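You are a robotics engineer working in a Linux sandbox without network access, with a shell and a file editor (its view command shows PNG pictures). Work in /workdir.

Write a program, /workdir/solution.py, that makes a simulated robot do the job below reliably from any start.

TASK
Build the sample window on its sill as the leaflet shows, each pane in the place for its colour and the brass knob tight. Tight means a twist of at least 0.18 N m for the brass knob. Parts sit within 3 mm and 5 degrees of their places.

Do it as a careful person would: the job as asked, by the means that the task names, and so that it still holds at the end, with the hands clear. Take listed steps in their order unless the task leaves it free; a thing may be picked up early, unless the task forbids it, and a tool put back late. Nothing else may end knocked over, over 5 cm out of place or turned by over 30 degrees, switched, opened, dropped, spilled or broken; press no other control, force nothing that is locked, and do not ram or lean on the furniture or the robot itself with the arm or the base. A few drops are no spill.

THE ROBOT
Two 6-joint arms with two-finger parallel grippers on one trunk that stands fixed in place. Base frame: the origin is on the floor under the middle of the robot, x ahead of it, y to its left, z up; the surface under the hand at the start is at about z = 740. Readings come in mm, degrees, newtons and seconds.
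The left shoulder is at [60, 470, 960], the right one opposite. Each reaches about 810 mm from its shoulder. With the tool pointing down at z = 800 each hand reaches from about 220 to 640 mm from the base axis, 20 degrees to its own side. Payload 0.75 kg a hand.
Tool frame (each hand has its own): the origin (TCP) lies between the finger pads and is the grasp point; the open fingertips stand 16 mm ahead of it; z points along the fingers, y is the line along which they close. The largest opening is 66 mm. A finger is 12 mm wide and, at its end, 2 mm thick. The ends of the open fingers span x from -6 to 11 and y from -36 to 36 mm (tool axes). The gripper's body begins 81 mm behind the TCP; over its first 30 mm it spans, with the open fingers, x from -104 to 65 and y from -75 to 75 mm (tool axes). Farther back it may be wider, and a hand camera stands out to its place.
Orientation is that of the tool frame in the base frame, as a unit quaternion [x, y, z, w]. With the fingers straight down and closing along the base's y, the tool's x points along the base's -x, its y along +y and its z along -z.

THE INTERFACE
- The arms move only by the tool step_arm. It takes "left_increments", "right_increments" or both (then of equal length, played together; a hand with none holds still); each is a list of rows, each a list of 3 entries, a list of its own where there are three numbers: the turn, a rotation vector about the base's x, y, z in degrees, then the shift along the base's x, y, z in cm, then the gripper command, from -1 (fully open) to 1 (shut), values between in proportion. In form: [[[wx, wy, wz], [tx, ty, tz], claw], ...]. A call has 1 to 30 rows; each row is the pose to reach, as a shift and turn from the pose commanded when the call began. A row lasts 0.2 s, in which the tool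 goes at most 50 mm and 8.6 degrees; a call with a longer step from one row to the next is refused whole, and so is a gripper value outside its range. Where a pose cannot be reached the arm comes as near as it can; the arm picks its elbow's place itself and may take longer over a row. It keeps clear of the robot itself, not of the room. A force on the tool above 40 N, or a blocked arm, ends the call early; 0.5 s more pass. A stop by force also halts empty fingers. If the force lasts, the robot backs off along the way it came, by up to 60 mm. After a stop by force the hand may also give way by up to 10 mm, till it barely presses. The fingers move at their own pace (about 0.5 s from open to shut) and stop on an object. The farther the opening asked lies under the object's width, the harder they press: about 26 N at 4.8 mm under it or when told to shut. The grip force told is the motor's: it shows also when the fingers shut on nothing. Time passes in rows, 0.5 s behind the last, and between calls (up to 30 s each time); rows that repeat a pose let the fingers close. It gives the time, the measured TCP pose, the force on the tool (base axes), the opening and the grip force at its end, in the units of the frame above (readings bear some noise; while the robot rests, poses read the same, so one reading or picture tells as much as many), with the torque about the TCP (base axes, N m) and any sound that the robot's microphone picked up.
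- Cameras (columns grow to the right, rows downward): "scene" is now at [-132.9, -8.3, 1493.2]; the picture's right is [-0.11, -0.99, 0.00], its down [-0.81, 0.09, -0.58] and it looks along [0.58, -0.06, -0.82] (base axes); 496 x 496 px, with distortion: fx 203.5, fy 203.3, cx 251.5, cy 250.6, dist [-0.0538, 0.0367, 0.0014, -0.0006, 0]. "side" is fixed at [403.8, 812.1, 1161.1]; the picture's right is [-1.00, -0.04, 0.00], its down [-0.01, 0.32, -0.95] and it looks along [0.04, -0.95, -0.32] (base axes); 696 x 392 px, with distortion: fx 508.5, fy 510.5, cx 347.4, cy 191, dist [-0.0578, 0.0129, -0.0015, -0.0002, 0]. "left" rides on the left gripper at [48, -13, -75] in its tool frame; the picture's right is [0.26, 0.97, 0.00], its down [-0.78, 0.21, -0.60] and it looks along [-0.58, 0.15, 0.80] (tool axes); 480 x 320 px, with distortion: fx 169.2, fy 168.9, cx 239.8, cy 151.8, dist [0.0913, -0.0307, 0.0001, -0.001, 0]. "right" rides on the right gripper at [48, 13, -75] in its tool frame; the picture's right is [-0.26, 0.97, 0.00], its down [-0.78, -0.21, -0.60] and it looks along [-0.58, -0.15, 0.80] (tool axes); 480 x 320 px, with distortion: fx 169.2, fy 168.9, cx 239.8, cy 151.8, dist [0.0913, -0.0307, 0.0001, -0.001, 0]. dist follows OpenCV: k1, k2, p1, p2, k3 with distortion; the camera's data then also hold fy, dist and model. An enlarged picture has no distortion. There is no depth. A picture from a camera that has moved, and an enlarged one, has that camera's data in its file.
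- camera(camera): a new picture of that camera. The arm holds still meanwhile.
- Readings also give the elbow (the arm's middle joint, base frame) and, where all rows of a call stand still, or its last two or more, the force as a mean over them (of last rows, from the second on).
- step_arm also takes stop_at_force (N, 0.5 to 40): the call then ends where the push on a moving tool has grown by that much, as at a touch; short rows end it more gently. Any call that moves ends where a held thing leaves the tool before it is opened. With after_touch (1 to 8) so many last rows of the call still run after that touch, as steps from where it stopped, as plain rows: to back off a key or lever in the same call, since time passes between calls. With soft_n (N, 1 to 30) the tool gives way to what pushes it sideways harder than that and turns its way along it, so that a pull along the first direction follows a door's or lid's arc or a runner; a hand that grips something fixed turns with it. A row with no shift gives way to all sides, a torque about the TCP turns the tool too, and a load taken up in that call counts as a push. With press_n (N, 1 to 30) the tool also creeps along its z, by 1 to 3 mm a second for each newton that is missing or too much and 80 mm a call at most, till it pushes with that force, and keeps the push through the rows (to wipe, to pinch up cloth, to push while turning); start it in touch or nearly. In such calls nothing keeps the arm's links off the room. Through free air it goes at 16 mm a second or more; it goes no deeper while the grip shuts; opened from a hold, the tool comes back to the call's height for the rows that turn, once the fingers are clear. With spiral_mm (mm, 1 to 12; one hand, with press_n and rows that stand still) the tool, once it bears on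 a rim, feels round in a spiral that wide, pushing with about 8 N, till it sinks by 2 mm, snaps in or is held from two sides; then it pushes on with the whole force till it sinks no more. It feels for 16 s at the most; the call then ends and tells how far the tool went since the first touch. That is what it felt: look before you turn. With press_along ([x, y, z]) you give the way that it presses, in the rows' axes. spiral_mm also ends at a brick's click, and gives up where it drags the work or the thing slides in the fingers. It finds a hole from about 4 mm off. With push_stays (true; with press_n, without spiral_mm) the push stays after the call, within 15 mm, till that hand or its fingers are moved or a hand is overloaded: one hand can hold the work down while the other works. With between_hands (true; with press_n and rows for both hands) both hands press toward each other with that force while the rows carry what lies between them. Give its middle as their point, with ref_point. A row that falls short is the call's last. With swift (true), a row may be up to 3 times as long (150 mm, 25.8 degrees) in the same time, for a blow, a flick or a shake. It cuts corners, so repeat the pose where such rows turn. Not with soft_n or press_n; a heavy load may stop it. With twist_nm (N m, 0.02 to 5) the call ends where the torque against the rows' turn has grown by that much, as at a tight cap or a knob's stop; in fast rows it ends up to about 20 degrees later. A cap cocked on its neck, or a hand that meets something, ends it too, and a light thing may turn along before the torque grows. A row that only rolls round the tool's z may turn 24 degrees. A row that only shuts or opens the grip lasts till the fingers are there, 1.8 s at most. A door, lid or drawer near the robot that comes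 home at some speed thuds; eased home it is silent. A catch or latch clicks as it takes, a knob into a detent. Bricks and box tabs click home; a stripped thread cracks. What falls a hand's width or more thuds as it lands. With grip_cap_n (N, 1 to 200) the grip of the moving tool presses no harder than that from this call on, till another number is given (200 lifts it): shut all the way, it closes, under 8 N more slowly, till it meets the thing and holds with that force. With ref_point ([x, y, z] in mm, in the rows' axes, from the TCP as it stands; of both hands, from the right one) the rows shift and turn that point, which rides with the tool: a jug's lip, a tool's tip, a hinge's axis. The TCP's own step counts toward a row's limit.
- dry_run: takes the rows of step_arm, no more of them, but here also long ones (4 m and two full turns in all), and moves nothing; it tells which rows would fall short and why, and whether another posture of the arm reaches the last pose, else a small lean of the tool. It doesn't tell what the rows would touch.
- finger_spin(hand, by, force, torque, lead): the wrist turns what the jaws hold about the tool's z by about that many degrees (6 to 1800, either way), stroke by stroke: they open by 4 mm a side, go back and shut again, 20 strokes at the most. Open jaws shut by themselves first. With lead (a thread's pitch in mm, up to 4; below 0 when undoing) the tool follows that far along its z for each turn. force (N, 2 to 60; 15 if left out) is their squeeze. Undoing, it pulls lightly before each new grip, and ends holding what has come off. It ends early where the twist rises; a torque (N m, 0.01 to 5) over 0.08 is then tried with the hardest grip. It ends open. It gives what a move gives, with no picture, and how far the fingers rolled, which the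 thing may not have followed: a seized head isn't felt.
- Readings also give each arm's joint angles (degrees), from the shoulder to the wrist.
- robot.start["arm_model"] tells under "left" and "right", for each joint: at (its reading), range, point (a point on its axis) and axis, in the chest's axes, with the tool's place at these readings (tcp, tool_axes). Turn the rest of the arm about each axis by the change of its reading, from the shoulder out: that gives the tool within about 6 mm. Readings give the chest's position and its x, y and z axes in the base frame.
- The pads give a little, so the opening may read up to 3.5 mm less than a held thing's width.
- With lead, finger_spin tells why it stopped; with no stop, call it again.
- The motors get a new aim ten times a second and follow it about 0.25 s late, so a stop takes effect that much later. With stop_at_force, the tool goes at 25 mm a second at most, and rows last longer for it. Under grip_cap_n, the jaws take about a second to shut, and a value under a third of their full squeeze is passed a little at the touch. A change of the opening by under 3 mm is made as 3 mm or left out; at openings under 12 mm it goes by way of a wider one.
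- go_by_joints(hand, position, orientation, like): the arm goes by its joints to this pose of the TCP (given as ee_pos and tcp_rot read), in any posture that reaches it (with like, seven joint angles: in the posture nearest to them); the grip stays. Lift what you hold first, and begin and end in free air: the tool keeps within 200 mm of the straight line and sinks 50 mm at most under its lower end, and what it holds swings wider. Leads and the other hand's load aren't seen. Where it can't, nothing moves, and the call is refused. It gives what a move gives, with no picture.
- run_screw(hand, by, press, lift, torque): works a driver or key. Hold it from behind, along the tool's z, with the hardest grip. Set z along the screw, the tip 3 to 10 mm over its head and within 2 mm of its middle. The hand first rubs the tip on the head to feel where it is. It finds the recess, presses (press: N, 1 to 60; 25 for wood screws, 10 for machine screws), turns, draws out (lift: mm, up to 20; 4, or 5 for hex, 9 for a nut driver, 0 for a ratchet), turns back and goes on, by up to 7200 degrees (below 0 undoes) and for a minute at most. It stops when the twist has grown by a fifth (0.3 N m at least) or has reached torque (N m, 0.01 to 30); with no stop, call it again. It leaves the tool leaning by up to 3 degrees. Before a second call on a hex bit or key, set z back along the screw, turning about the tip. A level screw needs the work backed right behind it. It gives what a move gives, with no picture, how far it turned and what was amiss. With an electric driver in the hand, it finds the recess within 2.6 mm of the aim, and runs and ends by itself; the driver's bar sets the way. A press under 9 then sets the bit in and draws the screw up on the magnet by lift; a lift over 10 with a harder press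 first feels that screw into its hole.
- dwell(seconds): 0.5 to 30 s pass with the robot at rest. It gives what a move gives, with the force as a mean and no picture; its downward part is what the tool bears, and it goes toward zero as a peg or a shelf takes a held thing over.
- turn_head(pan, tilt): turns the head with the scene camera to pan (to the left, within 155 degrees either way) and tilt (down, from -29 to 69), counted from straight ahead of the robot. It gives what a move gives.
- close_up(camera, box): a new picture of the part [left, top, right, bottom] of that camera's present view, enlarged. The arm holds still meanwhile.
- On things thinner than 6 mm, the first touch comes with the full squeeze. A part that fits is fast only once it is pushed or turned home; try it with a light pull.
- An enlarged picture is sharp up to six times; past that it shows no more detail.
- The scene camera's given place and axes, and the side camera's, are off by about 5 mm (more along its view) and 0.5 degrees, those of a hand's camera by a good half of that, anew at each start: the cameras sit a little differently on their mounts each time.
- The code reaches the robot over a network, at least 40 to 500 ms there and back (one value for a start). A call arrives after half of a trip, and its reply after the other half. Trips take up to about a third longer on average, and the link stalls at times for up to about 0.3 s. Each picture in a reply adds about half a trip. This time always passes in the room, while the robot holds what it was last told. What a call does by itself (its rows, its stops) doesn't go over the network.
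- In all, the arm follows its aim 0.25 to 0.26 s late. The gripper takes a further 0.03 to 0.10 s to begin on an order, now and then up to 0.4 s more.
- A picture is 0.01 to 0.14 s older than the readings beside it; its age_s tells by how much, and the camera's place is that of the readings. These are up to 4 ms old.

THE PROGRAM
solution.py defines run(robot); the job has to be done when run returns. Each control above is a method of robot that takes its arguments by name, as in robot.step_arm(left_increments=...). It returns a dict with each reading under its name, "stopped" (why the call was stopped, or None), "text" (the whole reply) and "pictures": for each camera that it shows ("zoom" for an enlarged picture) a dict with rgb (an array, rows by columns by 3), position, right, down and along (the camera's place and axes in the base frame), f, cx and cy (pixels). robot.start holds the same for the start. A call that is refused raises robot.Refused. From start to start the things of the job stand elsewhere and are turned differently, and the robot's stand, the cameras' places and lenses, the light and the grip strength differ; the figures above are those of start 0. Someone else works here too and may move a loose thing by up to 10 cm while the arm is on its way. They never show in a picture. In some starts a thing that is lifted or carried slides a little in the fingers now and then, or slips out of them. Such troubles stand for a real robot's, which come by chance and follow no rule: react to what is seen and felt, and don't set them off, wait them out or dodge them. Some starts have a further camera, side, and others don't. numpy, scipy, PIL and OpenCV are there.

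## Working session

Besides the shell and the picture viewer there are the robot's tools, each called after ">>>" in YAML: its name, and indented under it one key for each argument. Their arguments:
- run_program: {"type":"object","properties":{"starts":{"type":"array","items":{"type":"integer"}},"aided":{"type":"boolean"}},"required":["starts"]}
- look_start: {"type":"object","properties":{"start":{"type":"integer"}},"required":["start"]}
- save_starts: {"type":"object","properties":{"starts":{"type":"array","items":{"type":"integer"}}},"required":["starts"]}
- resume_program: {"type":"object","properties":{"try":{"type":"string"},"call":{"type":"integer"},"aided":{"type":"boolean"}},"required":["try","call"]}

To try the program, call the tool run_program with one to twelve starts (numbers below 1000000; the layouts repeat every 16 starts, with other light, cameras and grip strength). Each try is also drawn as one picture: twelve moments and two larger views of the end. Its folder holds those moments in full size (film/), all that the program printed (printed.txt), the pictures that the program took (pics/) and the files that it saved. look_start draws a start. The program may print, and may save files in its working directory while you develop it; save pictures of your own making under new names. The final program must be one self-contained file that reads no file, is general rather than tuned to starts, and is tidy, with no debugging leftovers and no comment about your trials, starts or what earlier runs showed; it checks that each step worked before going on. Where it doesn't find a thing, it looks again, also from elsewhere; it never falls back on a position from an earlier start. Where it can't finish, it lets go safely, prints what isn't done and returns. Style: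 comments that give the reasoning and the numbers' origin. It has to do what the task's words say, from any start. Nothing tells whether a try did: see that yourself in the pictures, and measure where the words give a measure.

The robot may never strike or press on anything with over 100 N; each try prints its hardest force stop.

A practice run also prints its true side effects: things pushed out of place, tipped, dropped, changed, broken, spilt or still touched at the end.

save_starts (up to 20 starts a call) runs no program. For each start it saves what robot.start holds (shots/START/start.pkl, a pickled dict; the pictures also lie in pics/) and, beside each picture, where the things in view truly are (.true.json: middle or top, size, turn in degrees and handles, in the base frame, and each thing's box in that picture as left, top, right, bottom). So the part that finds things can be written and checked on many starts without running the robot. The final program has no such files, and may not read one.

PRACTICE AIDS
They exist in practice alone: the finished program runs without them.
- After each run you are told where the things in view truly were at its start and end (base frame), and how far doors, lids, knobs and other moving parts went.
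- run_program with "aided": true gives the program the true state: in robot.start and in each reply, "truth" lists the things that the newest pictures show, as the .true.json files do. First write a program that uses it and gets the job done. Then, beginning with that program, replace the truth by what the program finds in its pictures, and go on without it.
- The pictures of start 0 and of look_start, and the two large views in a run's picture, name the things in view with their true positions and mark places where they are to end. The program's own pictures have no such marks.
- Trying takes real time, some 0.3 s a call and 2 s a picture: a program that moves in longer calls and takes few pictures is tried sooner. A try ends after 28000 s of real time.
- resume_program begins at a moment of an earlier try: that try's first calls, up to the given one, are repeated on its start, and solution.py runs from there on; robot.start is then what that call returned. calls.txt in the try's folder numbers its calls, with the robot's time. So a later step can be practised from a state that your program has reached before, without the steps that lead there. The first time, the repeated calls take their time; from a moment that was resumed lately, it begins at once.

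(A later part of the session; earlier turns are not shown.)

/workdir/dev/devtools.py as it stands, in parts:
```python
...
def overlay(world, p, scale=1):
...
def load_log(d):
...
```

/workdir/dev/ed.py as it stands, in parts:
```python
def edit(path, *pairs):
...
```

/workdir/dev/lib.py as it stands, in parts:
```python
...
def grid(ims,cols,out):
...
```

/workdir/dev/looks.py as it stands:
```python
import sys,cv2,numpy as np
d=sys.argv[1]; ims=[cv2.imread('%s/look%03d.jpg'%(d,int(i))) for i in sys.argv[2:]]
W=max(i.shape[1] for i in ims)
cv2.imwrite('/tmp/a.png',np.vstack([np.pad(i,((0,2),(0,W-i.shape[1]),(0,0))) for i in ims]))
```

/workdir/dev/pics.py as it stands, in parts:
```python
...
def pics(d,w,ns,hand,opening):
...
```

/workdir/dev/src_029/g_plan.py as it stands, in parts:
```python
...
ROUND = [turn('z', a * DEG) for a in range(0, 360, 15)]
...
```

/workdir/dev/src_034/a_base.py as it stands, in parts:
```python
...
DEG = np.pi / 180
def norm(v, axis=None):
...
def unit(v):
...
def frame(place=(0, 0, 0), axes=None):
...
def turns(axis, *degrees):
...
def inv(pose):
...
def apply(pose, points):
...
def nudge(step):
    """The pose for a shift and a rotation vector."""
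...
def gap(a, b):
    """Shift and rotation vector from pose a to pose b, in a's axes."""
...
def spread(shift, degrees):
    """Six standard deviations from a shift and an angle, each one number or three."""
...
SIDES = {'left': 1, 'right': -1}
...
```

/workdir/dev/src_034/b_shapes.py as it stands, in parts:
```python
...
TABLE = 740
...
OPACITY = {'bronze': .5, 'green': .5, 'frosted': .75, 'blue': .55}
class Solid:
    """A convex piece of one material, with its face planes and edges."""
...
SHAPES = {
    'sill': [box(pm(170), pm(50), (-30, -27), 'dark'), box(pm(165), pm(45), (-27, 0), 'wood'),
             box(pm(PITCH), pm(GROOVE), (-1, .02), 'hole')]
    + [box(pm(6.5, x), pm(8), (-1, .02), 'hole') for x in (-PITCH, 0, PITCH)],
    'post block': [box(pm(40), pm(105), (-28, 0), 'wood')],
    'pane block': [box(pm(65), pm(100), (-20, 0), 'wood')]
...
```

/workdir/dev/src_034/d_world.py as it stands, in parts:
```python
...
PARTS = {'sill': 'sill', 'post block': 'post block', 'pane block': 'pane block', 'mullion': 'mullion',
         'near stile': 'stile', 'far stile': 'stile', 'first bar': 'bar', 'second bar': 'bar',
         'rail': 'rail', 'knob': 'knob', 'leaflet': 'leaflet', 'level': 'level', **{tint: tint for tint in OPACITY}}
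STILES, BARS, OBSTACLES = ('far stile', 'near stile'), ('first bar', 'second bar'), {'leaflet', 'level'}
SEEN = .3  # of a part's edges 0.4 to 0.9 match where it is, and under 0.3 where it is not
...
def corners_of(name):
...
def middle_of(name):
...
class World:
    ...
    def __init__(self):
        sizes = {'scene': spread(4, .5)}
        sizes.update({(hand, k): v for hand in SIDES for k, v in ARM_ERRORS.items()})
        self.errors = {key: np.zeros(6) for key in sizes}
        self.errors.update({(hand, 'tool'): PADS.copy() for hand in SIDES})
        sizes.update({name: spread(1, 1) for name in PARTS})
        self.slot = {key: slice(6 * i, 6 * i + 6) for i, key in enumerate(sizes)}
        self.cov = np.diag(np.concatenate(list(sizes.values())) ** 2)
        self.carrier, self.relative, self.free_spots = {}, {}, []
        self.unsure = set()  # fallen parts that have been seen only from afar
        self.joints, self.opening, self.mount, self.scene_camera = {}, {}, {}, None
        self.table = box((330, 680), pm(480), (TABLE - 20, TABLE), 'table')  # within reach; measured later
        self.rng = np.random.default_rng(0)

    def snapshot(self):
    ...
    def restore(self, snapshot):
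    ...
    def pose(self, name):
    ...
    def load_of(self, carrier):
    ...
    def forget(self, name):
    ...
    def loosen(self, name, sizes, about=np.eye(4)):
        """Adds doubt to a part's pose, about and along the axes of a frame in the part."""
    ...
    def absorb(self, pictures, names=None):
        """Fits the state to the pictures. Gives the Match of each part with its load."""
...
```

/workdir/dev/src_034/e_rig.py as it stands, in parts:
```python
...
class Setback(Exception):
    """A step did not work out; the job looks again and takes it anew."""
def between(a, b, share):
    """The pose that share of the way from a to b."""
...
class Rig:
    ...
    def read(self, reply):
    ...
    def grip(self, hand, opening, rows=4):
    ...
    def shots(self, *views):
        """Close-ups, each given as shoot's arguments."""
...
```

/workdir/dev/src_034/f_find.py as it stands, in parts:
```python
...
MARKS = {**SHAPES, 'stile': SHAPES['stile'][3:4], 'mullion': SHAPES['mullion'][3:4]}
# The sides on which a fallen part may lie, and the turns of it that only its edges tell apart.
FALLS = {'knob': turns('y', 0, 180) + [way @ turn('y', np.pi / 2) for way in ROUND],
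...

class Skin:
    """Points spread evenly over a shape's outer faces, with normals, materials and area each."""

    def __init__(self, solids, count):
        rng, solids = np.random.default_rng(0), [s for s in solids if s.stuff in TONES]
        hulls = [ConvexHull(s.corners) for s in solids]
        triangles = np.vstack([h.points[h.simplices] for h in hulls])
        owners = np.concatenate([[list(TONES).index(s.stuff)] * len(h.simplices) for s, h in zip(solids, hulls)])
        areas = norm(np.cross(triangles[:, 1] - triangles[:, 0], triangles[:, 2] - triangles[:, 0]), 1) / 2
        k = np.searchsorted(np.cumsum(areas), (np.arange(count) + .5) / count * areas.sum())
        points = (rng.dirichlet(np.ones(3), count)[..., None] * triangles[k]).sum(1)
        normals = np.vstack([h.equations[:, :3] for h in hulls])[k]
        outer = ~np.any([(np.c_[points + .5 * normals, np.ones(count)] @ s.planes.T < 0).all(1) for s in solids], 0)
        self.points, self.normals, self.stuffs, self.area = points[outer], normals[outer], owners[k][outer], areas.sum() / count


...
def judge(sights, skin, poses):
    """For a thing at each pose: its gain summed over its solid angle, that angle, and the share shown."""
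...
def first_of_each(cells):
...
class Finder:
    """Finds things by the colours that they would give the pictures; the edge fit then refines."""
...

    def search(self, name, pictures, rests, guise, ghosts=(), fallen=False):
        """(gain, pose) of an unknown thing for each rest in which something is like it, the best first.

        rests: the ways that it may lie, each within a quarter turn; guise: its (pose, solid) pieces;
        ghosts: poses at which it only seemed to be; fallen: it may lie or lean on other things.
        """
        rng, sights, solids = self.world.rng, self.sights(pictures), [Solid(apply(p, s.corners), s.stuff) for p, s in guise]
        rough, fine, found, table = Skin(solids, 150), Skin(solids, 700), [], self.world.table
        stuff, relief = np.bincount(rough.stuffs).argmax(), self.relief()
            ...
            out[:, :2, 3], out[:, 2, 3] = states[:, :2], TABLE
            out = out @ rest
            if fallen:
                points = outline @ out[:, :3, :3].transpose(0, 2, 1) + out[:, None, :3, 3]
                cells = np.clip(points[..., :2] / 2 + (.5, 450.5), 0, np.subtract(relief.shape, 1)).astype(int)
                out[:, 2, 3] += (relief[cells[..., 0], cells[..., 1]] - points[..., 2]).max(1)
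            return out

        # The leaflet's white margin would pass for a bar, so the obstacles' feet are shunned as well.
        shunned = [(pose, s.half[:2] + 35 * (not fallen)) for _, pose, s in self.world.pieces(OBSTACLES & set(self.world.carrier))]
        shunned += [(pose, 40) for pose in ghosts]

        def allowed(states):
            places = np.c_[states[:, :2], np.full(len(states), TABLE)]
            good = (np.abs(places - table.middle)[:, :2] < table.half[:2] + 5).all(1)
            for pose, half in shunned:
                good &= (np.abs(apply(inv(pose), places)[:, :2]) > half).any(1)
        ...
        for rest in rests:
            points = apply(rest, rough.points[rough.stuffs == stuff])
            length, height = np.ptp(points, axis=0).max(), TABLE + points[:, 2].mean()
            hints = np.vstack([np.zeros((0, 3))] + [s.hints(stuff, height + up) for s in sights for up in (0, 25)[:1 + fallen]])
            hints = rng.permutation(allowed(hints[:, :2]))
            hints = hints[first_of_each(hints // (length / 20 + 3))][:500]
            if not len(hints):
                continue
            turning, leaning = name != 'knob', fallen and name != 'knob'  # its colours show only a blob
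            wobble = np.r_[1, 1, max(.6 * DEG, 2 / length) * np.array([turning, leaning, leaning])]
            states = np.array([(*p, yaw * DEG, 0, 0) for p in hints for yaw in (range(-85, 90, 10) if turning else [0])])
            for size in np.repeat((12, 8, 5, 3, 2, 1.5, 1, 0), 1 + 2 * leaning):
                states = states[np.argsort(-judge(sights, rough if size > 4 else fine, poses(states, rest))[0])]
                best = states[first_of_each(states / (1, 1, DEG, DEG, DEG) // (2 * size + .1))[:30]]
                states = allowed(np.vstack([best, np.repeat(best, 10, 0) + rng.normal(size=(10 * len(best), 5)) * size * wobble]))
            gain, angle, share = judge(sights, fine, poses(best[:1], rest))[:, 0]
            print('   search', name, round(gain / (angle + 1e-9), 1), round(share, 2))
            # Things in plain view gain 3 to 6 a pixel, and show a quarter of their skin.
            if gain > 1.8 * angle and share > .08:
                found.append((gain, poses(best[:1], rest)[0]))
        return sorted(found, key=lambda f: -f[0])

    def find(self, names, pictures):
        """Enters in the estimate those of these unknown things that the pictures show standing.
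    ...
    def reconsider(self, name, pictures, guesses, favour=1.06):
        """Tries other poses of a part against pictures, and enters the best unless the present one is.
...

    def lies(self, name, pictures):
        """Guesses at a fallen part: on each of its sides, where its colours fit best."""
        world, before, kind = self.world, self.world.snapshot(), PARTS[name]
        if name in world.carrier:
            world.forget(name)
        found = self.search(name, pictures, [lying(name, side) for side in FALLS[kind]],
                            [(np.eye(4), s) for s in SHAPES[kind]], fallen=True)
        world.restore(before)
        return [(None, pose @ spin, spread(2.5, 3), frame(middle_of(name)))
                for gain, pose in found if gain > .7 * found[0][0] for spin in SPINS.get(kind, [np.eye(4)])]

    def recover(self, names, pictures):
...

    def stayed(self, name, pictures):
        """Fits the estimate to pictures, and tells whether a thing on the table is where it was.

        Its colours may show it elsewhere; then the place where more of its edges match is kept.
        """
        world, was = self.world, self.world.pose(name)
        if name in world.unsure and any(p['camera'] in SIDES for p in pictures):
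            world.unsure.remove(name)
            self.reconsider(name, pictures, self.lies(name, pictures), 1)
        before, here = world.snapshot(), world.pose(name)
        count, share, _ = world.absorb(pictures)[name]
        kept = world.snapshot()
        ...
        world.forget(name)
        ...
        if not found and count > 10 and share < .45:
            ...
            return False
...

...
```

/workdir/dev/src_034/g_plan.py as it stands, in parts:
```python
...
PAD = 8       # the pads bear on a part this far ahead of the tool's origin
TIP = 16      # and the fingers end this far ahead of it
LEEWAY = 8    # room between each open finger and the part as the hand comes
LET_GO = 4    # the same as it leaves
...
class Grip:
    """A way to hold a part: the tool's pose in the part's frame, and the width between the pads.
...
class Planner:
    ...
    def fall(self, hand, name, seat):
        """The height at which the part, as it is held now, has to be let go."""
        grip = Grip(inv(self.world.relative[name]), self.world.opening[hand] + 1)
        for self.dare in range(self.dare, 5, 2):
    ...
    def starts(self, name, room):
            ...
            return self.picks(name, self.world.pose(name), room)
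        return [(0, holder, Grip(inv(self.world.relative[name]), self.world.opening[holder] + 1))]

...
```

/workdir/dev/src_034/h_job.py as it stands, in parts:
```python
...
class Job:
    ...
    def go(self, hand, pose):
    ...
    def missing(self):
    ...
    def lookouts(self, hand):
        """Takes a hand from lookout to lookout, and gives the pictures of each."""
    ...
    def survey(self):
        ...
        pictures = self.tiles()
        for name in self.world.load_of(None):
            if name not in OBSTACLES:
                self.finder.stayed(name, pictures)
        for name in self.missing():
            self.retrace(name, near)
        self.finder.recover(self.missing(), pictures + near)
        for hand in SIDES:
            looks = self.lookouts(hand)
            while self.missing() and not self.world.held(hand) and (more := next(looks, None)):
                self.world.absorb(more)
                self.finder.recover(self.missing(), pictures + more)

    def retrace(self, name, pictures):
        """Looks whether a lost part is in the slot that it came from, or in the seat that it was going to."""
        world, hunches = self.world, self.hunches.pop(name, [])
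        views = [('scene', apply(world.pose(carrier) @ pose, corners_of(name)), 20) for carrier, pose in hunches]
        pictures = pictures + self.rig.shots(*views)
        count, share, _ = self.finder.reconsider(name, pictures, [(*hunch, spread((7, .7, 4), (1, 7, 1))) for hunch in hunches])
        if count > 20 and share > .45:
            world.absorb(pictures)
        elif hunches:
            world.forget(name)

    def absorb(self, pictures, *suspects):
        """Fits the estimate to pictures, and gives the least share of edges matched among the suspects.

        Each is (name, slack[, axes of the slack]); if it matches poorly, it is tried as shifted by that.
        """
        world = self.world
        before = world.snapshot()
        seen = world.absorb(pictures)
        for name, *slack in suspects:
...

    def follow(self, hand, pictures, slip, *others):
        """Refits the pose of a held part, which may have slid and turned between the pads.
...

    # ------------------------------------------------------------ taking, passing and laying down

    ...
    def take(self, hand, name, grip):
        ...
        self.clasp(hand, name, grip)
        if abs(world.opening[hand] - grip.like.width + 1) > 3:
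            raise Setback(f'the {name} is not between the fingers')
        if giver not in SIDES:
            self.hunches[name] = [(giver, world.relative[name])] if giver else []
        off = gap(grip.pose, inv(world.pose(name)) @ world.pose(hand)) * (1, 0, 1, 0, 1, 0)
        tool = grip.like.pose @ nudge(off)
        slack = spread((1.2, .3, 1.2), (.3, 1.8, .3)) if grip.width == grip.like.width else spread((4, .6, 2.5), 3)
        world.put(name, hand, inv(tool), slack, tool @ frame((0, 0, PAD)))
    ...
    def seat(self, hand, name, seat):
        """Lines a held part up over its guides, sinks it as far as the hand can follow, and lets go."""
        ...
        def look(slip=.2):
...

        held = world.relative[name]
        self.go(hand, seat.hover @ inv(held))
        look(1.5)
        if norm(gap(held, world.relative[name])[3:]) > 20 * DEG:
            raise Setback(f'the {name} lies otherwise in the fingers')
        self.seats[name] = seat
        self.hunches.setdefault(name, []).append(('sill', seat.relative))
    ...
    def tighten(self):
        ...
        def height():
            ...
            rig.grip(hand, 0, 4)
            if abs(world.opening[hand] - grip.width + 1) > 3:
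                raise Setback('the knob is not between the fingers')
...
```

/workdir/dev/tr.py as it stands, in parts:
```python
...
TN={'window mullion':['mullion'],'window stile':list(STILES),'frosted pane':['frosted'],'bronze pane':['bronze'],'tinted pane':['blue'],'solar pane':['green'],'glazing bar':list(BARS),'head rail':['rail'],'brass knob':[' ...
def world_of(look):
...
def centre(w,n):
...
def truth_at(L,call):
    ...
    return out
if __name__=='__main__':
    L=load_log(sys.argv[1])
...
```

View /tmp/a.png

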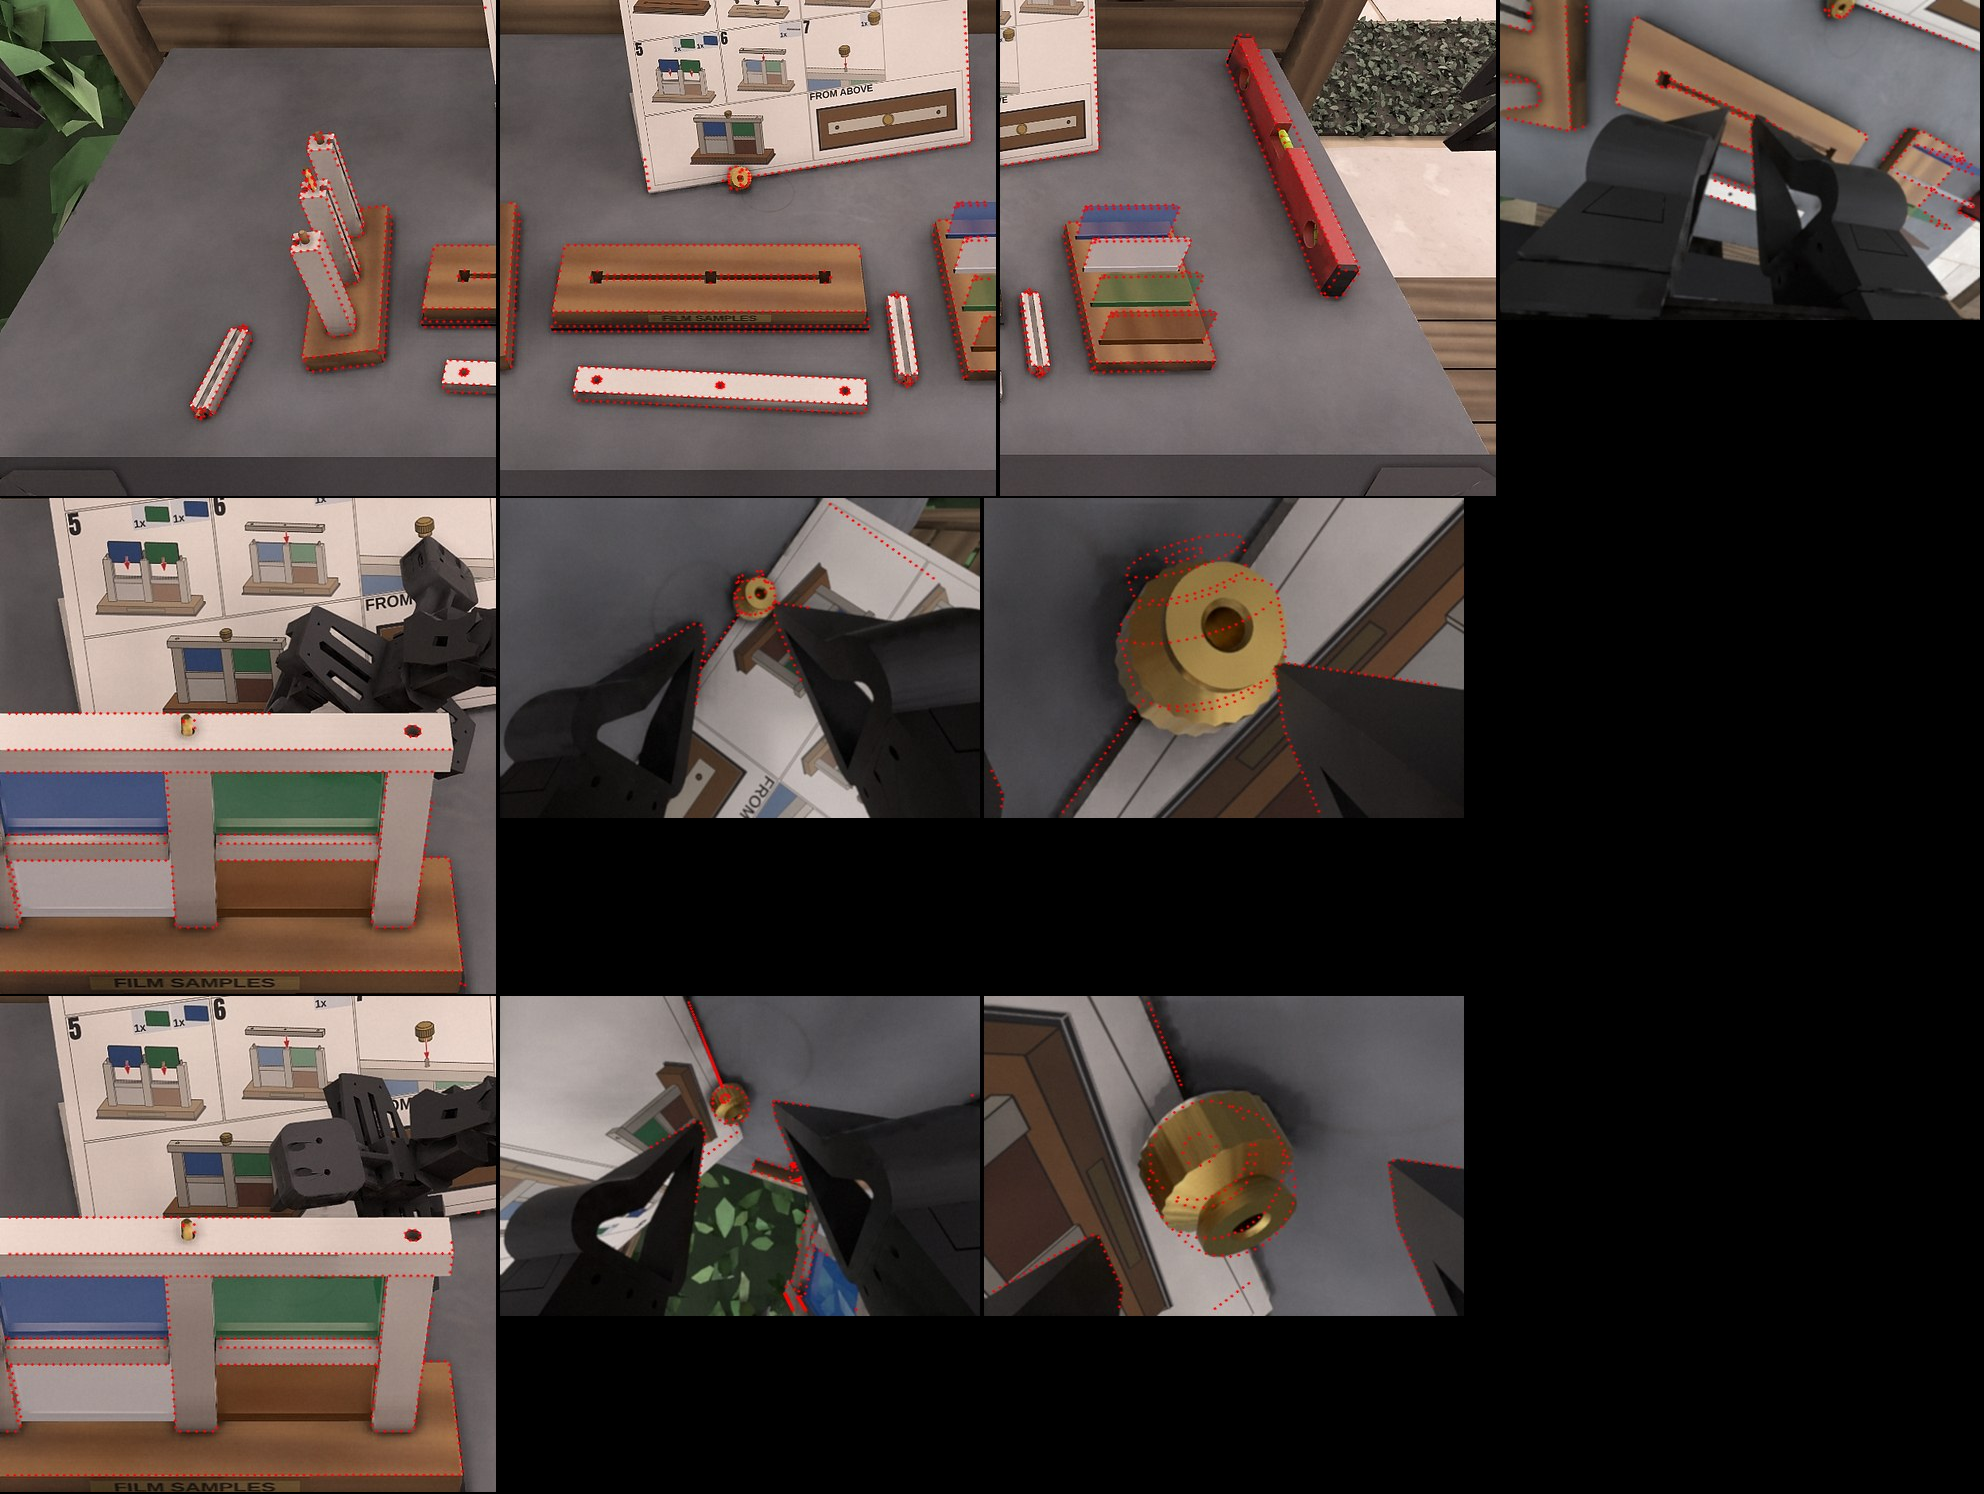

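```bash
cd /workdir; cat > /tmp/e.py <<'E'
exec(open('dev/ed.py').read())
edit('d_world.py',("self.unsure = set()  # fallen parts that have been seen only from afar","self.fallen = set()  # parts that have had a fall, and so may be taken for lying on another side"))
edit('f_find.py',
(("# The sides on which a fallen part may lie","class Skin:"),'''# The sides on which a fallen part's colours are looked for, and the turns of it that only its
# edges tell apart. The knob's axis may point any way: up, down, level or in between.
FALLS = {'knob': turns('x', 0), 'bar': turns('x', 0), 'rail': turns('x', 0), 'stile': turns('y', 90, -90),
         'mullion': turns('y', 90, -90), **{tint: turns('x', 90, 45, -45) for tint in OPACITY}}
SPINS = {'stile': turns('z', 0, 90, 180, 270), 'mullion': turns('z', 0, 90), 'bar': turns('x', 0, 90),
         'rail': turns('x', 0, 90, 180, 270), **{tint: turns('x', 0) for tint in OPACITY}}
KNOB_AXES = [way[:3, 2] for way in turns('y', 0, 180) + [way @ tilt for way in ROUND[::2] for tilt in turns('y', 50, 90, 135)]]


def lying(name, side):
    """The pose in which a part, turned onto this side, lies on z = 0 with its middle over the origin."""
    return frame(-np.r_[apply(side, middle_of(name))[:2], apply(side, corners_of(name))[:, 2].min()]) @ side


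def spins(name, pose):
    """The poses that a part, turned about its middle, may have if it looks to have this one."""
    if name != 'knob':
        return [pose @ spin for spin in SPINS[PARTS[name]]]
    middle = frame(apply(pose, middle_of(name)))
    return [middle @ frame(axes=Rotation.align_vectors(axis, pose[:3, 2])[0].as_matrix()) @ inv(middle) @ pose for axis in KNOB_AXES]


def rests_like(name, pose):
    """Guesses (see Finder.reconsider) at a fallen part: its spins, each resting at the same height."""
    foot, degrees = np.r_[apply(pose, middle_of(name))[:2], apply(pose, corners_of(name))[:, 2].min()], 10 if name == 'knob' else 3
    for spun in spins(name, pose):
        rest = frame(foot) @ lying(name, frame(axes=spun[:3, :3]))
        flat = np.abs(rest[2, :3]).max() > .999 or name == 'knob' and abs(rest[2, 2]) < .01
        sizes = spread((3, 3, .6), (.6, .6, degrees)) if flat else spread(3, degrees)
        yield None, rest, sizes, inv(rest) @ frame(apply(rest, middle_of(name)))


'''),
(("    def search(self, name","        # The leaflet's white margin"),'''    def search(self, name, pictures, rests, guise, ghosts=(), fallen=False, leaning=False):
        """(gain, pose) of an unknown thing for each rest in which something is like it, the best first.

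        rests: the ways that it may lie, each within a quarter turn; guise: its (pose, solid) pieces;
        ghosts: poses at which it only seemed to be; fallen, leaning: it may lie, or lean, on other things.
        """
        rng, sights, solids = self.world.rng, self.sights(pictures), [Solid(apply(p, s.corners), s.stuff) for p, s in guise]
        rough, fine, found, table = Skin(solids, 150), Skin(solids, 700), [], self.world.table
        stuff, relief = np.bincount(rough.stuffs).argmax(), self.relief()
        outline = np.vstack([rough.points] + [s.corners for s in solids])

        def settled(states, rest):
            """Poses for states (place on the table, yaw, two angles of lean), and how well each is propped."""
            poses = np.tile(np.eye(4), (len(states), 1, 1))
            poses[:, :3, :3] = Rotation.from_euler('ZYX', states[:, 2:]).as_matrix()
            poses[:, :2, 3], poses[:, 2, 3] = states[:, :2], TABLE
            poses = poses @ rest
            if not fallen:
                return poses, 1
            points = outline @ poses[:, :3, :3].transpose(0, 2, 1) + poses[:, None, :3, 3]
            cells = np.clip(points[..., :2] / 2 + (.5, 450.5), 0, np.subtract(relief.shape, 1)).astype(int)
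            gaps = points[..., 2] - relief[cells[..., 0], cells[..., 1]]
            poses[:, 2, 3] -= gaps.min(1)
            # A thing at rest touches down on every side of its middle.
            halves = apply(rest, outline)[:, :2].T
            tottering = np.max([gaps[:, half > 3].min(1) for half in (*halves, *-halves)], 0) - gaps.min(1)
            return poses, np.exp(-tottering / 25)

'''),
(("            turning, leaning = name","            print('   search'"),'''            turning = name != 'knob'  # its colours show only a blob
            wobble = np.r_[1, 1, max(.6 * DEG, 2 / length) * np.array([turning, leaning, leaning])]
            states = np.array([(*p, yaw * DEG, 0, 0) for p in hints for yaw in (range(-85, 90, 10) if turning else [0])])
            for size in np.repeat((12, 8, 5, 3, 2, 1.5, 1, 0), 1 + 2 * leaning):
                poses, propped = settled(states, rest)
                states = states[np.argsort(-judge(sights, rough if size > 4 else fine, poses)[0] * propped ** (size < 8))]
                best = states[first_of_each(states / (1, 1, DEG, DEG, DEG) // (2 * size + .1))[:30]]
                states = allowed(np.vstack([best, np.repeat(best, 10, 0) + rng.normal(size=(10 * len(best), 5)) * size * wobble]))
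            poses = settled(best[:1], rest)[0]
            gain, angle, share = judge(sights, fine, poses)[:, 0]
'''),
("found.append((gain, poses(best[:1], rest)[0]))","found.append((gain, poses[0]))"),
(("    def lies(self","    def stayed("),'''    def lies(self, name, pictures):
        """The poses, flat and leaning, at which the colours of a fallen part fit the pictures best."""
        world, before, kind = self.world, self.world.snapshot(), PARTS[name]
        if name in world.carrier:
            world.forget(name)
        rests, guise = [lying(name, side) for side in FALLS[kind]], [(np.eye(4), s) for s in SHAPES[kind]]
        found = [f for leaning in {False, name != 'knob'} for f in self.search(name, pictures, rests, guise, (), True, leaning)]
        world.restore(before)
        return [pose for gain, pose in found if gain > .6 * max(f[0] for f in found)]

'''),
('''        if name in world.unsure and any(p['camera'] in SIDES for p in pictures):
            world.unsure.remove(name)
            self.reconsider(name, pictures, self.lies(name, pictures), 1)
''','''        if name in world.fallen:
            self.reconsider(name, pictures, list(rests_like(name, was)))
'''))
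edit('h_job.py',
(("        for name in self.world.load_of(None):\n","    def retrace("),'''        for name in self.world.load_of(None):
            if name in self.world.fallen:
                self.recover(name, pictures + near)
            elif name not in OBSTACLES:
                self.finder.stayed(name, pictures)
        for name in self.missing():
            self.retrace(name, near)
        for name in self.missing():
            self.recover(name, pictures + near)
        for hand in SIDES:
            looks = self.lookouts(hand)
            while self.missing() and not self.world.held(hand) and (more := next(looks, None)):
                self.world.absorb(more)
                for name in self.missing():
                    self.recover(name, pictures + more)

    def recover(self, name, pictures):
        """Looks for a lost or fallen thing by its colours, then tells from close-ups how it lies."""
        world = self.world
        if PARTS[name] not in FALLS:
            return self.finder.find([name], pictures)
        poses = self.finder.lies(name, pictures)
        if poses:
            pictures = pictures + self.rig.shots(*[(camera, apply(poses[0], corners_of(name)), 20) for camera in ('scene', *SIDES)])
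        if self.finder.reconsider(name, pictures, [guess for pose in poses for guess in rests_like(name, pose)]).share > SEEN:
            world.fallen.add(name)
            world.absorb(pictures)
        elif name in world.carrier:
            world.forget(name)

'''),
(("    def follow(self","    # ------------------------------------------------------------ taking"),'''    def holds(self, hand, name, held):
        """Of a part's pose in the hand and its spins, those that fit the opening best."""
        poses = [held] + (spins(name, held) if name in self.world.fallen else [])
        girths = np.array([np.ptp(corners_of(name) @ unit(np.round(4 * pose[1, :3]))) for pose in poses])
        misses = np.abs(girths - GIVE - self.world.opening[hand])
        return [pose for pose, miss in zip(poses, misses) if miss < min(misses.min() + 1, 3)]

    def follow(self, hand, pictures, slip, *others):
        """Refits the pose of a held part, which may have slid and turned between the pads.

        After a lift or a carry (slip of 1 or more) it is also tried well lower, and on its other sides.
        """
        world, name = self.world, self.world.held(hand)
        held, slack = world.relative[name], spread((5, .3, 5), (.5, 7, .5))
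        world.loosen(name, spread(slip, slip), inv(held) @ frame((0, 0, PAD)))
        if slip >= 1:
            down, holds = -world.pose(hand)[2, :3] * (1, 0, 1), self.holds(hand, name, held)
            guesses = [(pose, spread(2, 8) if name == 'knob' else slack) for pose in holds if pose is not held]
            if guesses and holds[0] is not held:
                world.forget(name)
            else:
                guesses += [(frame(depth * down) @ held, slack) for depth in (5, 15, 25, 35)]
            self.finder.reconsider(name, pictures, [(hand, *guess, inv(guess[0]) @ frame((0, 0, PAD))) for guess in guesses])
        share = self.absorb(pictures, (name, slack, inv(world.relative[name]) @ frame((0, 0, PAD))), *others)
        if norm(gap(held, world.relative[name])[3:]) > 20 * DEG:
            raise Setback(f'the {name} lies otherwise in the fingers')
        return share

'''),
('''        if abs(world.opening[hand] - grip.like.width + 1) > 3:
            raise Setback(f'the {name} is not between the fingers')
        if giver not in SIDES:
            self.hunches[name] = [(giver, world.relative[name])] if giver else []
        off = gap(grip.pose, inv(world.pose(name)) @ world.pose(hand)) * (1, 0, 1, 0, 1, 0)
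        tool = grip.like.pose @ nudge(off)
''','''        tool = grip.like.pose @ nudge(gap(grip.pose, inv(world.pose(name)) @ world.pose(hand)) * (1, 0, 1, 0, 1, 0))
        if not self.holds(hand, name, inv(tool)):
            raise Setback(f'the {name} is not between the fingers')
        if giver not in SIDES:
            self.hunches[name] = [(giver, world.relative[name])] if giver else []
'''),
('''        held = world.relative[name]
        self.go(hand, seat.hover @ inv(held))
        look(1.5)
        if norm(gap(held, world.relative[name])[3:]) > 20 * DEG:
            raise Setback(f'the {name} lies otherwise in the fingers')
''','''        held = world.relative[name]
        self.go(hand, seat.hover @ inv(held))
        look(1.5)
'''),
("if abs(world.opening[hand] - grip.width + 1) > 3:","if abs(world.opening[hand] + GIVE - grip.width) > 3:"),
)
edit('g_plan.py',("LEEWAY = 8 ","GIVE = .9     # the opening reads this much under the width of what the pads hold\nLEEWAY = 8 "),
("grip = Grip(inv(self.world.relative[name]), self.world.opening[hand] + 1)","grip = Grip(inv(self.world.relative[name]), self.world.opening[hand] + GIVE)"),
("self.world.opening[holder] + 1))]","self.world.opening[holder] + GIVE))]"))
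E
python3 /tmp/e.py; cat > dev/falltest.py <<'E'
exec(open('/workdir/dev/tr.py').read())
import time
def show(w,name,pics,out):
    p=w.pose(name); print('   ->',centre(w,name),'axes up',p[2,:3],'yaw x %.0f z %.0f'%(np.degrees(np.arctan2(p[1,0],p[0,0])),np.degrees(np.arctan2(p[1,2],p[0,2]))))
    out+= [overlay(w,q) for q in pics]
def far(L,i,name,out):
    w=world_of(L['looks'][i]); w.fallen={name}; pics=L['looks'][i]['pictures']; f=Finder(w); w.forget(name); t=time.time()
    poses=f.lies(name,pics); print(len(poses),'poses %.0fs'%(time.time()-t)); f.reconsider(name,pics,[g for p in poses for g in rests_like(name,p)]); w.absorb(pics); show(w,name,pics[1:2],out); return w
def close(L,i,name,out,w0=None):
    w=world_of(L['looks'][i]); w.fallen={name}; pics=L['looks'][i]['pictures']; f=Finder(w)
    if w0: w.relative[name]=w0.relative[name]
    f.reconsider(name,pics,list(rests_like(name,w.pose(name)))); w.absorb(pics); show(w,name,pics[-3:],out)
if __name__=='__main__':
    out=[]
    for s,name,a,bs in ((66,'first bar',210,[234]),(67,'first bar',195,[198]),(69,'near stile',84,[116]),(68,'knob',46,[493,557,601])):
        L=load_log('/workdir/runs/034_start%d'%s); print('=====',s,[ (t['centre'],t['yaw'],t.get('tilt')) for n,ts in truth_at(L,L['looks'][a]['call']).items() if name in TN.get(n,[]) for t in ts])
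        w=far(L,a,name,out)
        for b in bs: close(L,b,name,out,w)
    grid(out,6,'/tmp/a.png')
E
sed -i "s/^if __name__=='__main__':/if __name__=='__main__' and sys.argv[0].endswith('tr.py'):/" dev/tr.py; python3 dev/falltest.py
```

```text
===== 66 [([251.0, 102.0, 748.0], 88.0, 0), ([247.0, -49.0, 748.0], 95.0, 0)]
   search first bar 4.0 0.28
   search first bar 4.0 0.29
2 poses 5s
   reconsider first bar 3.7(142 0.83) 1.8(147 0.54) 3.4(135 0.77) 2.5(110 0.73)
   -> [248.69 102.31 748.17] axes up [0. 0. 1.] yaw x -93 z 145
   reconsider first bar 3.8(263 0.90) 3.6(263 0.89) 1.2(279 0.47)
   -> [248.68 102.38 748.23] axes up [0.   0.01 1.  ] yaw x -93 z 153
===== 67 [([326.0, -92.0, 750.0], 97.0, 90), ([365.0, -93.0, 748.0], -94.0, 0)]
   search first bar 4.2 0.33
   search first bar 4.0 0.32
2 poses 5s
   reconsider first bar 3.0(118 0.71) 3.0(134 0.76) 3.1(128 0.72) 2.4(80 0.74)
   -> [325.57 -95.26 749.32] axes up [-0.05 -0.11  0.99] yaw x 95 z 163
   reconsider first bar 1.2(422 0.32) 1.2(448 0.38) 3.1(438 0.81)
   -> [324.25 -95.12 750.36] axes up [0. 1. 0.] yaw x 96 z 6
===== 69 [([632.0, 177.0, 837.0], -108.0, 0), ([437.0, 188.0, 753.0], 30.0, 90)]
   search near stile 4.0 0.28
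   search near stile 4.4 0.28
   search near stile 3.8 0.32
   search near stile 3.5 0.33
2 poses 8s
   reconsider near stile 2.1(185 0.65) 1.6(166 0.53) 2.0(179 0.64) 1.4(187 0.50) 1.3(196 0.53) 0.9(172 0.49) 1.2(197 0.49) 0.9(162 0.51)
   -> [436.09 189.25 754.47] axes up [ 0.94  0.34 -0.02] yaw x -150 z 123
   reconsider near stile 1.5(352 0.53) 3.6(431 0.85) 1.7(191 0.59) 2.8(208 0.87) 1.6(231 0.57)
   -> [436.47 189.82 751.68] axes up [ 1.    0.   -0.01] yaw x 149 z 122
===== 68 [([587.0, 9.0, 756.0], 59.0, 134)]
   search knob 3.9 0.3
1 poses 2s
   reconsider knob 0.5(39 0.43) 0.5(40 0.43) 0.1(34 0.38) 0.8(50 0.47) 1.2(33 0.56) 1.0(38 0.52) 0.9(47 0.48) 1.3(40 0.55) 1.1(41 0.52) 1.0(35 0.52) 1.1(48 0.52) 1.2(42 0.54) 0.7(34 0.47) 0.9(48 0.48) 1.1(41 0.52) 1.2(47 0.52) 0.6(39 0.45) 1.2(37 0.55) 1.3(49 0.53) 0.9(35 0.49) 1.6(23 0.67) 1.4(46 0.56) 0.5(34 0.44) 1.4(36 0.58) 0.9(48 0.48) 1.2(39 0.54) 1.7(43 0.61) 0.3(35 0.41) 1.4(45 0.55) 1.1(36 0.53) 0.7(34 0.48) 1.1(51 0.51) 0.8(36 0.48) 0.6(48 0.44) 0.6(40 0.44) 1.2(40 0.54) 0.5(53 0.43) 0.8(39 0.48)
   -> [593.95  11.05 753.27] axes up [0.46 0.37 0.81] yaw x -8 z -143
   reconsider knob -0.9(102 0.22) -0.3(116 0.28) -1.9(157 0.18) -2.0(182 0.18) -2.0(190 0.16) -0.4(180 0.34) -2.0(166 0.16) -1.1(181 0.24) -0.4(171 0.35) -1.6(188 0.21) -1.7(188 0.22) -1.6(163 0.20) -1.0(163 0.24) -0.7(152 0.26) -1.3(180 0.24) -1.4(147 0.22) -1.6(160 0.20) -1.2(185 0.27) -0.2(113 0.32) -1.1(145 0.26) -1.2(177 0.26) 0.3(104 0.39) -1.4(140 0.20) -1.7(173 0.19) 0.1(73 0.41) -0.8(103 0.23) -1.6(166 0.19) -0.1(98 0.31) -0.5(112 0.26) -1.4(148 0.20) -1.3(140 0.23) -1.9(160 0.17) -1.7(179 0.20) -1.2(130 0.23) -1.5(168 0.19) -1.4(171 0.23) -1.5(158 0.22) -2.0(173 0.18) -0.2(181 0.35)
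   -> [601.29  15.12 750.7 ] axes up [0.84 0.37 0.4 ] yaw x -45 z -178
   reconsider knob -0.8(117 0.26) -0.3(112 0.30) -1.6(151 0.20) -0.5(135 0.32) -0.9(169 0.25) 1.3(163 0.49) -0.2(148 0.36) -1.2(149 0.25) 1.3(152 0.50) 0.4(162 0.39) -0.4(146 0.34) -0.8(159 0.28) -0.4(157 0.31) -0.8(145 0.28) -0.8(174 0.30) -1.4(164 0.23) -0.8(169 0.30) -0.2(155 0.33) -1.0(141 0.26) -0.6(169 0.28) 0.1(160 0.39) -0.9(160 0.27) -0.2(133 0.31) 0.0(161 0.38) 0.6(102 0.42) -0.3(130 0.31) -1.2(146 0.23) 0.4(101 0.39) -1.1(102 0.20) -0.5(132 0.32) 0.2(92 0.36) -0.5(100 0.26) -0.3(125 0.29) 0.5(115 0.38) 0.6(115 0.41) 0.9(129 0.44) -0.7(128 0.29) -0.5(126 0.29) 1.4(170 0.49)
   -> [591.09  13.67 757.85] axes up [ 0.53  0.5  -0.68] yaw x 60 z 5
   reconsider knob -0.6(110 0.28) -0.9(127 0.26) -1.8(141 0.17) -1.8(168 0.20) -1.2(163 0.25) -0.3(184 0.34) -1.5(164 0.22) -1.6(164 0.20) -0.3(186 0.35) -1.1(186 0.26) -1.9(171 0.17) -1.6(178 0.21) -1.3(161 0.23) -1.5(156 0.20) -1.7(177 0.21) -1.1(139 0.23) -1.5(149 0.21) -1.0(141 0.26) -1.0(132 0.23) -1.2(140 0.24) -0.3(129 0.33) -0.5(112 0.30) -0.8(107 0.25) -0.7(134 0.28) -0.4(105 0.30) -0.9(94 0.21) -0.7(132 0.27) -0.6(104 0.26) -1.1(102 0.21) -2.0(152 0.16) -0.8(143 0.27) -1.2(111 0.19) -1.5(153 0.21) -0.9(146 0.26) -1.7(143 0.17) -2.2(165 0.14) -1.5(159 0.22) -1.6(157 0.20) -1.6(156 0.21)
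   -> [595.54   9.78 748.68] axes up [ 0.73  0.27 -0.62] yaw x -168 z 161
```

```bash
cd /workdir; grep -n "slipped out\|not between" runs/0[12]*/printed.txt runs/03[0-3]*/printed.txt | cut -c1-120; grep -n -B12 -A45 "slipped out" runs/029_start58/printed.txt | grep -v "search\|s s s [a-z][a-z]" | cut -c1-220
```

```text
runs/025_start34/printed.txt:244:SETBACK the second bar is not between the fingers
runs/025_start34/printed.txt:263:SETBACK the second bar is not between the fingers
runs/027_start39/printed.txt:99:SETBACK the knob slipped out of the left hand
runs/027_start42/printed.txt:473:SETBACK the knob is not between the fingers
runs/027_start42/printed.txt:494:SETBACK the knob is not between the fingers
runs/027_start42/printed.txt:504:SETBACK the knob is not between the fingers
runs/027_start42/printed.txt:511:<run_path>.Setback: the knob is not between the fingers
runs/029_start44/printed.txt:400:SETBACK the blue slipped out of the right hand
runs/029_start58/printed.txt:61:SETBACK the knob slipped out of the right hand
49-== 04 (call 46, 106 s)
50-fetch knob R w27 at(0,20) tilt 25 az 46 camdn [ 260. -100.]
51-  look 21 (#52) 0.1s s r r knob 112 0.53, right 94 0.95, sill 492 0.66
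53-  look 22 (#52) 0.3s s r r knob 118 0.50, right 95 0.95, sill 491 0.67
54-  look 23 (#57) 0.2s s r r knob 110 0.56, right 113 0.94, sill 583 0.58
56-  look 24 (#57) 0.4s s r r knob 103 0.61, right 113 0.94, sill 587 0.58
57-   width 27.0 26.2 off [ 0.24 -0.62 -0.22 -0.09  0.03 -0.14]
58-  look 25 (#63) 0.2s s r r knob 106 0.56, right 196 0.70, sill 437 0.71
59-  look 26 (#63) 0.2s s r r knob 113 0.60, right 203 0.71, sill 437 0.71
60-   #64 step_arm stopped in row 13 (right hand): the held thing left the tool; the commanded pose is now the measured one ['stopped in row 13 (right hand): the held thing left the tool; the commanded pose is now the me
61:SETBACK the knob slipped out of the right hand
82-fetch knob R w27 at(0,20) tilt 10 az 1 camdn [ 290. -260.]
83-  look 40 (#76) 0.3s s r r blue 2 0.92, first bar 10 0.67, knob 64 0.46, pane block 18 0.60, rail 65 0.91, right 94 0.79, sill 634 0.71
85-  look 41 (#76) 0.4s s r r blue 2 0.92, first bar 10 0.67, knob 68 0.44, pane block 19 0.58, rail 65 0.91, right 95 0.80, sill 633 0.71
86-  look 42 (#81) 0.2s s r r first bar 10 0.65, knob 57 0.51, pane block 7 0.39, rail 65 0.92, right 106 0.89, sill 609 0.72
88-  look 43 (#81) 0.4s s r r first bar 10 0.66, knob 61 0.45, pane block 7 0.39, rail 65 0.92, right 106 0.89, sill 610 0.72
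89-   width 27.6 25.4 off [ 0.33  1.1  -0.24 -0.29  0.01  0.32]
90-  look 44 (#87) 0.4s s r r blue 5 0.74, knob 106 0.34, pane block 23 0.62, right 194 0.54, sill 611 0.72
91-  look 45 (#87) 0.6s s r r blue 5 0.75, knob 104 0.35, pane block 23 0.62, right 191 0.55, sill 611 0.72
92-  look 46 (#91) 0.3s s r r first bar 109 0.86, frosted 16 0.53, knob 102 0.40, pane block 53 0.79, rail 15 0.95, right 193 0.62, sill 55 0.67
93-  look 47 (#91) 0.3s s r r first bar 109 0.86, frosted 16 0.50, knob 107 0.40, pane block 53 0.78, rail 15 0.95, right 198 0.61, sill 55 0.67
94-  look 48 (#95) 0.2s s r r first bar 132 0.86, frosted 2 0.15, knob 102 0.38, pane block 32 0.85, rail 25 0.92, right 199 0.62, sill 55 0.56
95-  look 49 (#95) 0.2s s r r first bar 132 0.86, frosted 2 0.15, knob 101 0.40, pane block 32 0.85, rail 25 0.92, right 197 0.63, sill 55 0.56
96-   laid [ 0.08 -0.01  0.21 -0.11 -0.05  0.03]
97-  look 50 (#103) 0.3s s r r bronze 4 0.41, first bar 131 0.87, knob 109 0.42, pane block 40 0.86, rail 25 0.92, right 74 0.92, sill 54 0.64
98-  look 51 (#103) 0.3s s r r bronze 4 0.41, first bar 131 0.87, knob 108 0.41, pane block 40 0.86, rail 25 0.92, right 74 0.92, sill 54 0.64
99-== 05 (call 103, 244 s)
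100-== 06 (call 103, 244 s)
101-== 07 (call 103, 244 s)
102-mullion L w24 at(0,132) tilt 20 az -67 camup seat cost 0.8
103-  look 52 (#111) 0.3s s l l far stile 168 0.93, left 72 0.81, mullion 315 0.82, near stile 200 0.74, post block 932 0.79, rail 16 0.71, second bar 28 0.81
104-  look 53 (#117) 0.3s s l l far stile 169 0.92, left 98 0.71, mullion 299 0.79, near stile 192 0.77, post block 881 0.78, rail 14 0.74, second bar 28 0.80
105-   width 23.2 26.2 off [-0.99  0.96  0.36 -0.33 -0.11  0.04]
106-  look 54 (#123) 0.4s s l l far stile 157 0.92, left 302 0.79, mullion 245 0.81, near stile 178 0.83, post block 510 0.80, rail 23 0.75, sill 1 0.90
```

```bash
cd /workdir; grep -h "reconsider knob" runs/029_start58/printed.txt | head -3 | cut -c1-400; grep -A3 "^== 17" runs/029_start58/printed.txt | cut -c1-150; awk '/^== 17/{f=1} f' runs/029_start58/printed.txt | grep -v "look\|swoop\|search\|^$" | cut -c1-170 | head -40; python3 dev/looks.py runs/029_start58 24 43 45 51
```

```text
== 17 (call 739, 1127 s)
knob R w27 at(0,20) tilt 20 az -31 camdn seat cost 0.5
  look 200 (#744) 0.2s s r r far stile 9 0.77, knob 122 0.30, pane block 114 0.81, right 87 0.90, sill 249 0.67
   search knob 3.5 0.25
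== 17 (call 739, 1127 s)
knob R w27 at(0,20) tilt 20 az -31 camdn seat cost 0.5
   width 29.1 26.0 off [-0.14  1.36 -0.08 -0.07  0.02 -0.12]
      seen 0.46 [ -0.54 -21.56  32.32] tilt [ 1.07 -0.19 -1.03] hand [-0.56 -0.24  1.66  0.77  1.05 -1.12] [-3.1, -5.6, -5.0]
   q [53.48 37.4  50.64 -6.38 74.44  3.51] fall 0
      seen 0.44 [0.3  0.3  2.36] tilt [-0.03  0.16 -0.13] hand [-0.6  -0.17  1.7   0.78  1.03 -1.28] [-6.1, -8.5, 1.9]
      seen 0.43 [0.26 0.04 4.16] tilt [-0.1   0.13 -0.37] hand [-0.63 -0.12  1.61  0.76  0.93 -1.36] [-3.7, -7.5, 0.1]
   SHIFTED sill 0.56 0.83 [-0.27 -0.09  0.08 -0.63 -0.34 -0.3 ]
      seen 0.43 [-1.2   0.31  1.82] tilt [-0.5  -1.48 -0.05] hand [-0.13 -0.03  1.17  0.6   0.67 -1.45] [9.7, 13.4, 16.4]
      seen 0.42 [-1.28  0.45  1.74] tilt [-0.29 -1.87 -0.08] hand [ 0.05 -0.07  1.05  0.71  0.78 -1.56] [9.7, 13.1, 16.5]
   MISSED
   SHIFTED sill 0.62 0.84 [0.06 0.01 0.01 0.51 0.36 0.29]
      seen 0.44 [-1.53  1.45  8.97] tilt [ 0.37  1.93 -0.62] hand [ 0.65  0.28 -0.3   1.1  -0.23 -1.81] [-2.6, -5.8, -3.5]
      seen 0.42 [-2.38  1.17 -0.06] tilt [ 0.73 -1.18  0.02] hand [ 0.87  0.57 -0.32  1.84 -0.09 -1.95] [11.3, 12.4, 14.5]
   SHIFTED sill 0.59 0.84 [-0.36 -0.05  0.15 -0.51 -0.56 -0.34]
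      seen 0.42 [-0.77 -0.01  0.74] tilt [ 1.12 -2.25  0.01] hand [ 0.64  0.48  0.16  2.06 -0.31 -2.34] [9.3, 12.9, 16.7]
   MISSED
   SHIFTED sill 0.56 0.85 [ 0.31 -0.07  0.03  0.66  0.39  0.21]
      seen 0.42 [-1.51  2.37  9.29] tilt [ 0.57  1.19 -0.47] hand [ 0.86  0.63 -0.23  2.32 -0.66 -2.81] [9.0, 10.6, 2.9]
   SHIFTED sill 0.58 0.84 [-0.21 -0.07  0.04 -0.67 -0.34 -0.18]
      seen 0.46 [-1.41 -0.65  0.5 ] tilt [-0.15 -1.55  0.67] hand [ 0.84  0.66 -0.12  2.44 -0.69 -2.53] [9.7, 13.3, 13.8]
      seen 0.44 [-1.5  -0.94  0.32] tilt [-0.38 -2.16  0.62] hand [ 0.64  0.49  0.15  2.13 -0.53 -2.56] [9.1, 13.1, 15.9]
   MISSED
   SHIFTED sill 0.54 0.85 [ 0.33  0.25 -0.14  0.86  0.51  0.34]
      seen 0.43 [-2.41  2.28 14.32] tilt [ 0.46  0.87 -0.85] hand [ 0.46  0.72  0.34  2.12 -0.46 -3.03] [-3.6, -6.9, -5.1]
   SHIFTED sill 0.59 0.84 [-0.1  -0.09  0.06 -0.69 -0.28 -0.17]
      seen 0.44 [-1.23  0.06  1.25] tilt [-0.38 -1.91  0.07] hand [ 0.47  0.58  0.58  2.2  -0.45 -3.17] [9.8, 13.6, 15.1]
      seen 0.42 [-1.42 -0.3   1.21] tilt [-0.22 -2.37  0.23] hand [ 0.46  0.54  0.8   2.28 -0.28 -3.14] [9.4, 13.3, 16.3]
   MISSED
   SHIFTED sill 0.59 0.85 [ 0.11  0.14 -0.14  0.75  0.43  0.2 ]
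      seen 0.45 [-2.76  1.01 14.74] tilt [2.23 0.69 0.48] hand [ 0.34  1.39  0.71  4.21 -0.28 -3.16] [-9.8, -13.4, -6.5]
   SHIFTED sill 0.61 0.84 [-0.03 -0.03  0.11 -0.59 -0.24 -0.11]
      seen 0.43 [-1.26 -0.49  1.18] tilt [ 0.24 -1.83  0.25] hand [ 0.69  1.26  0.3   4.66 -0.01 -3.35] [8.0, 11.3, 13.5]
      seen 0.42 [-1.69 -0.59  0.56] tilt [ 0.35 -2.39  0.12] hand [ 0.69  1.3   0.25  4.76 -0.08 -3.62] [9.1, 12.3, 17.4]
   MISSED
   SHIFTED sill 0.60 0.86 [ 0.11  0.08 -0.13  0.84  0.16  0.05]
      seen 0.36 [-1.83  1.39 18.16] tilt [2.28 0.11 0.09] hand [ 0.24  1.95  1.05  6.27  0.13 -4.07] [-10.8, -15.5, -7.9]
   SHIFTED sill 0.62 0.84 [-0.01  0.08  0.06 -0.57 -0.07  0.04]
      seen 0.42 [-1.32 -0.86  1.58] tilt [-0.18 -1.17  0.36] hand [ 0.29  1.91  1.07  6.6  -0.03 -3.8 ] [10.1, 13.6, 17.0]
      seen 0.41 [-1.98 -1.34  1.07] tilt [-0.22 -1.53  0.54] hand [ 0.53  1.86  0.81  6.69 -0.11 -3.77] [8.8, 13.0, 18.9]
```

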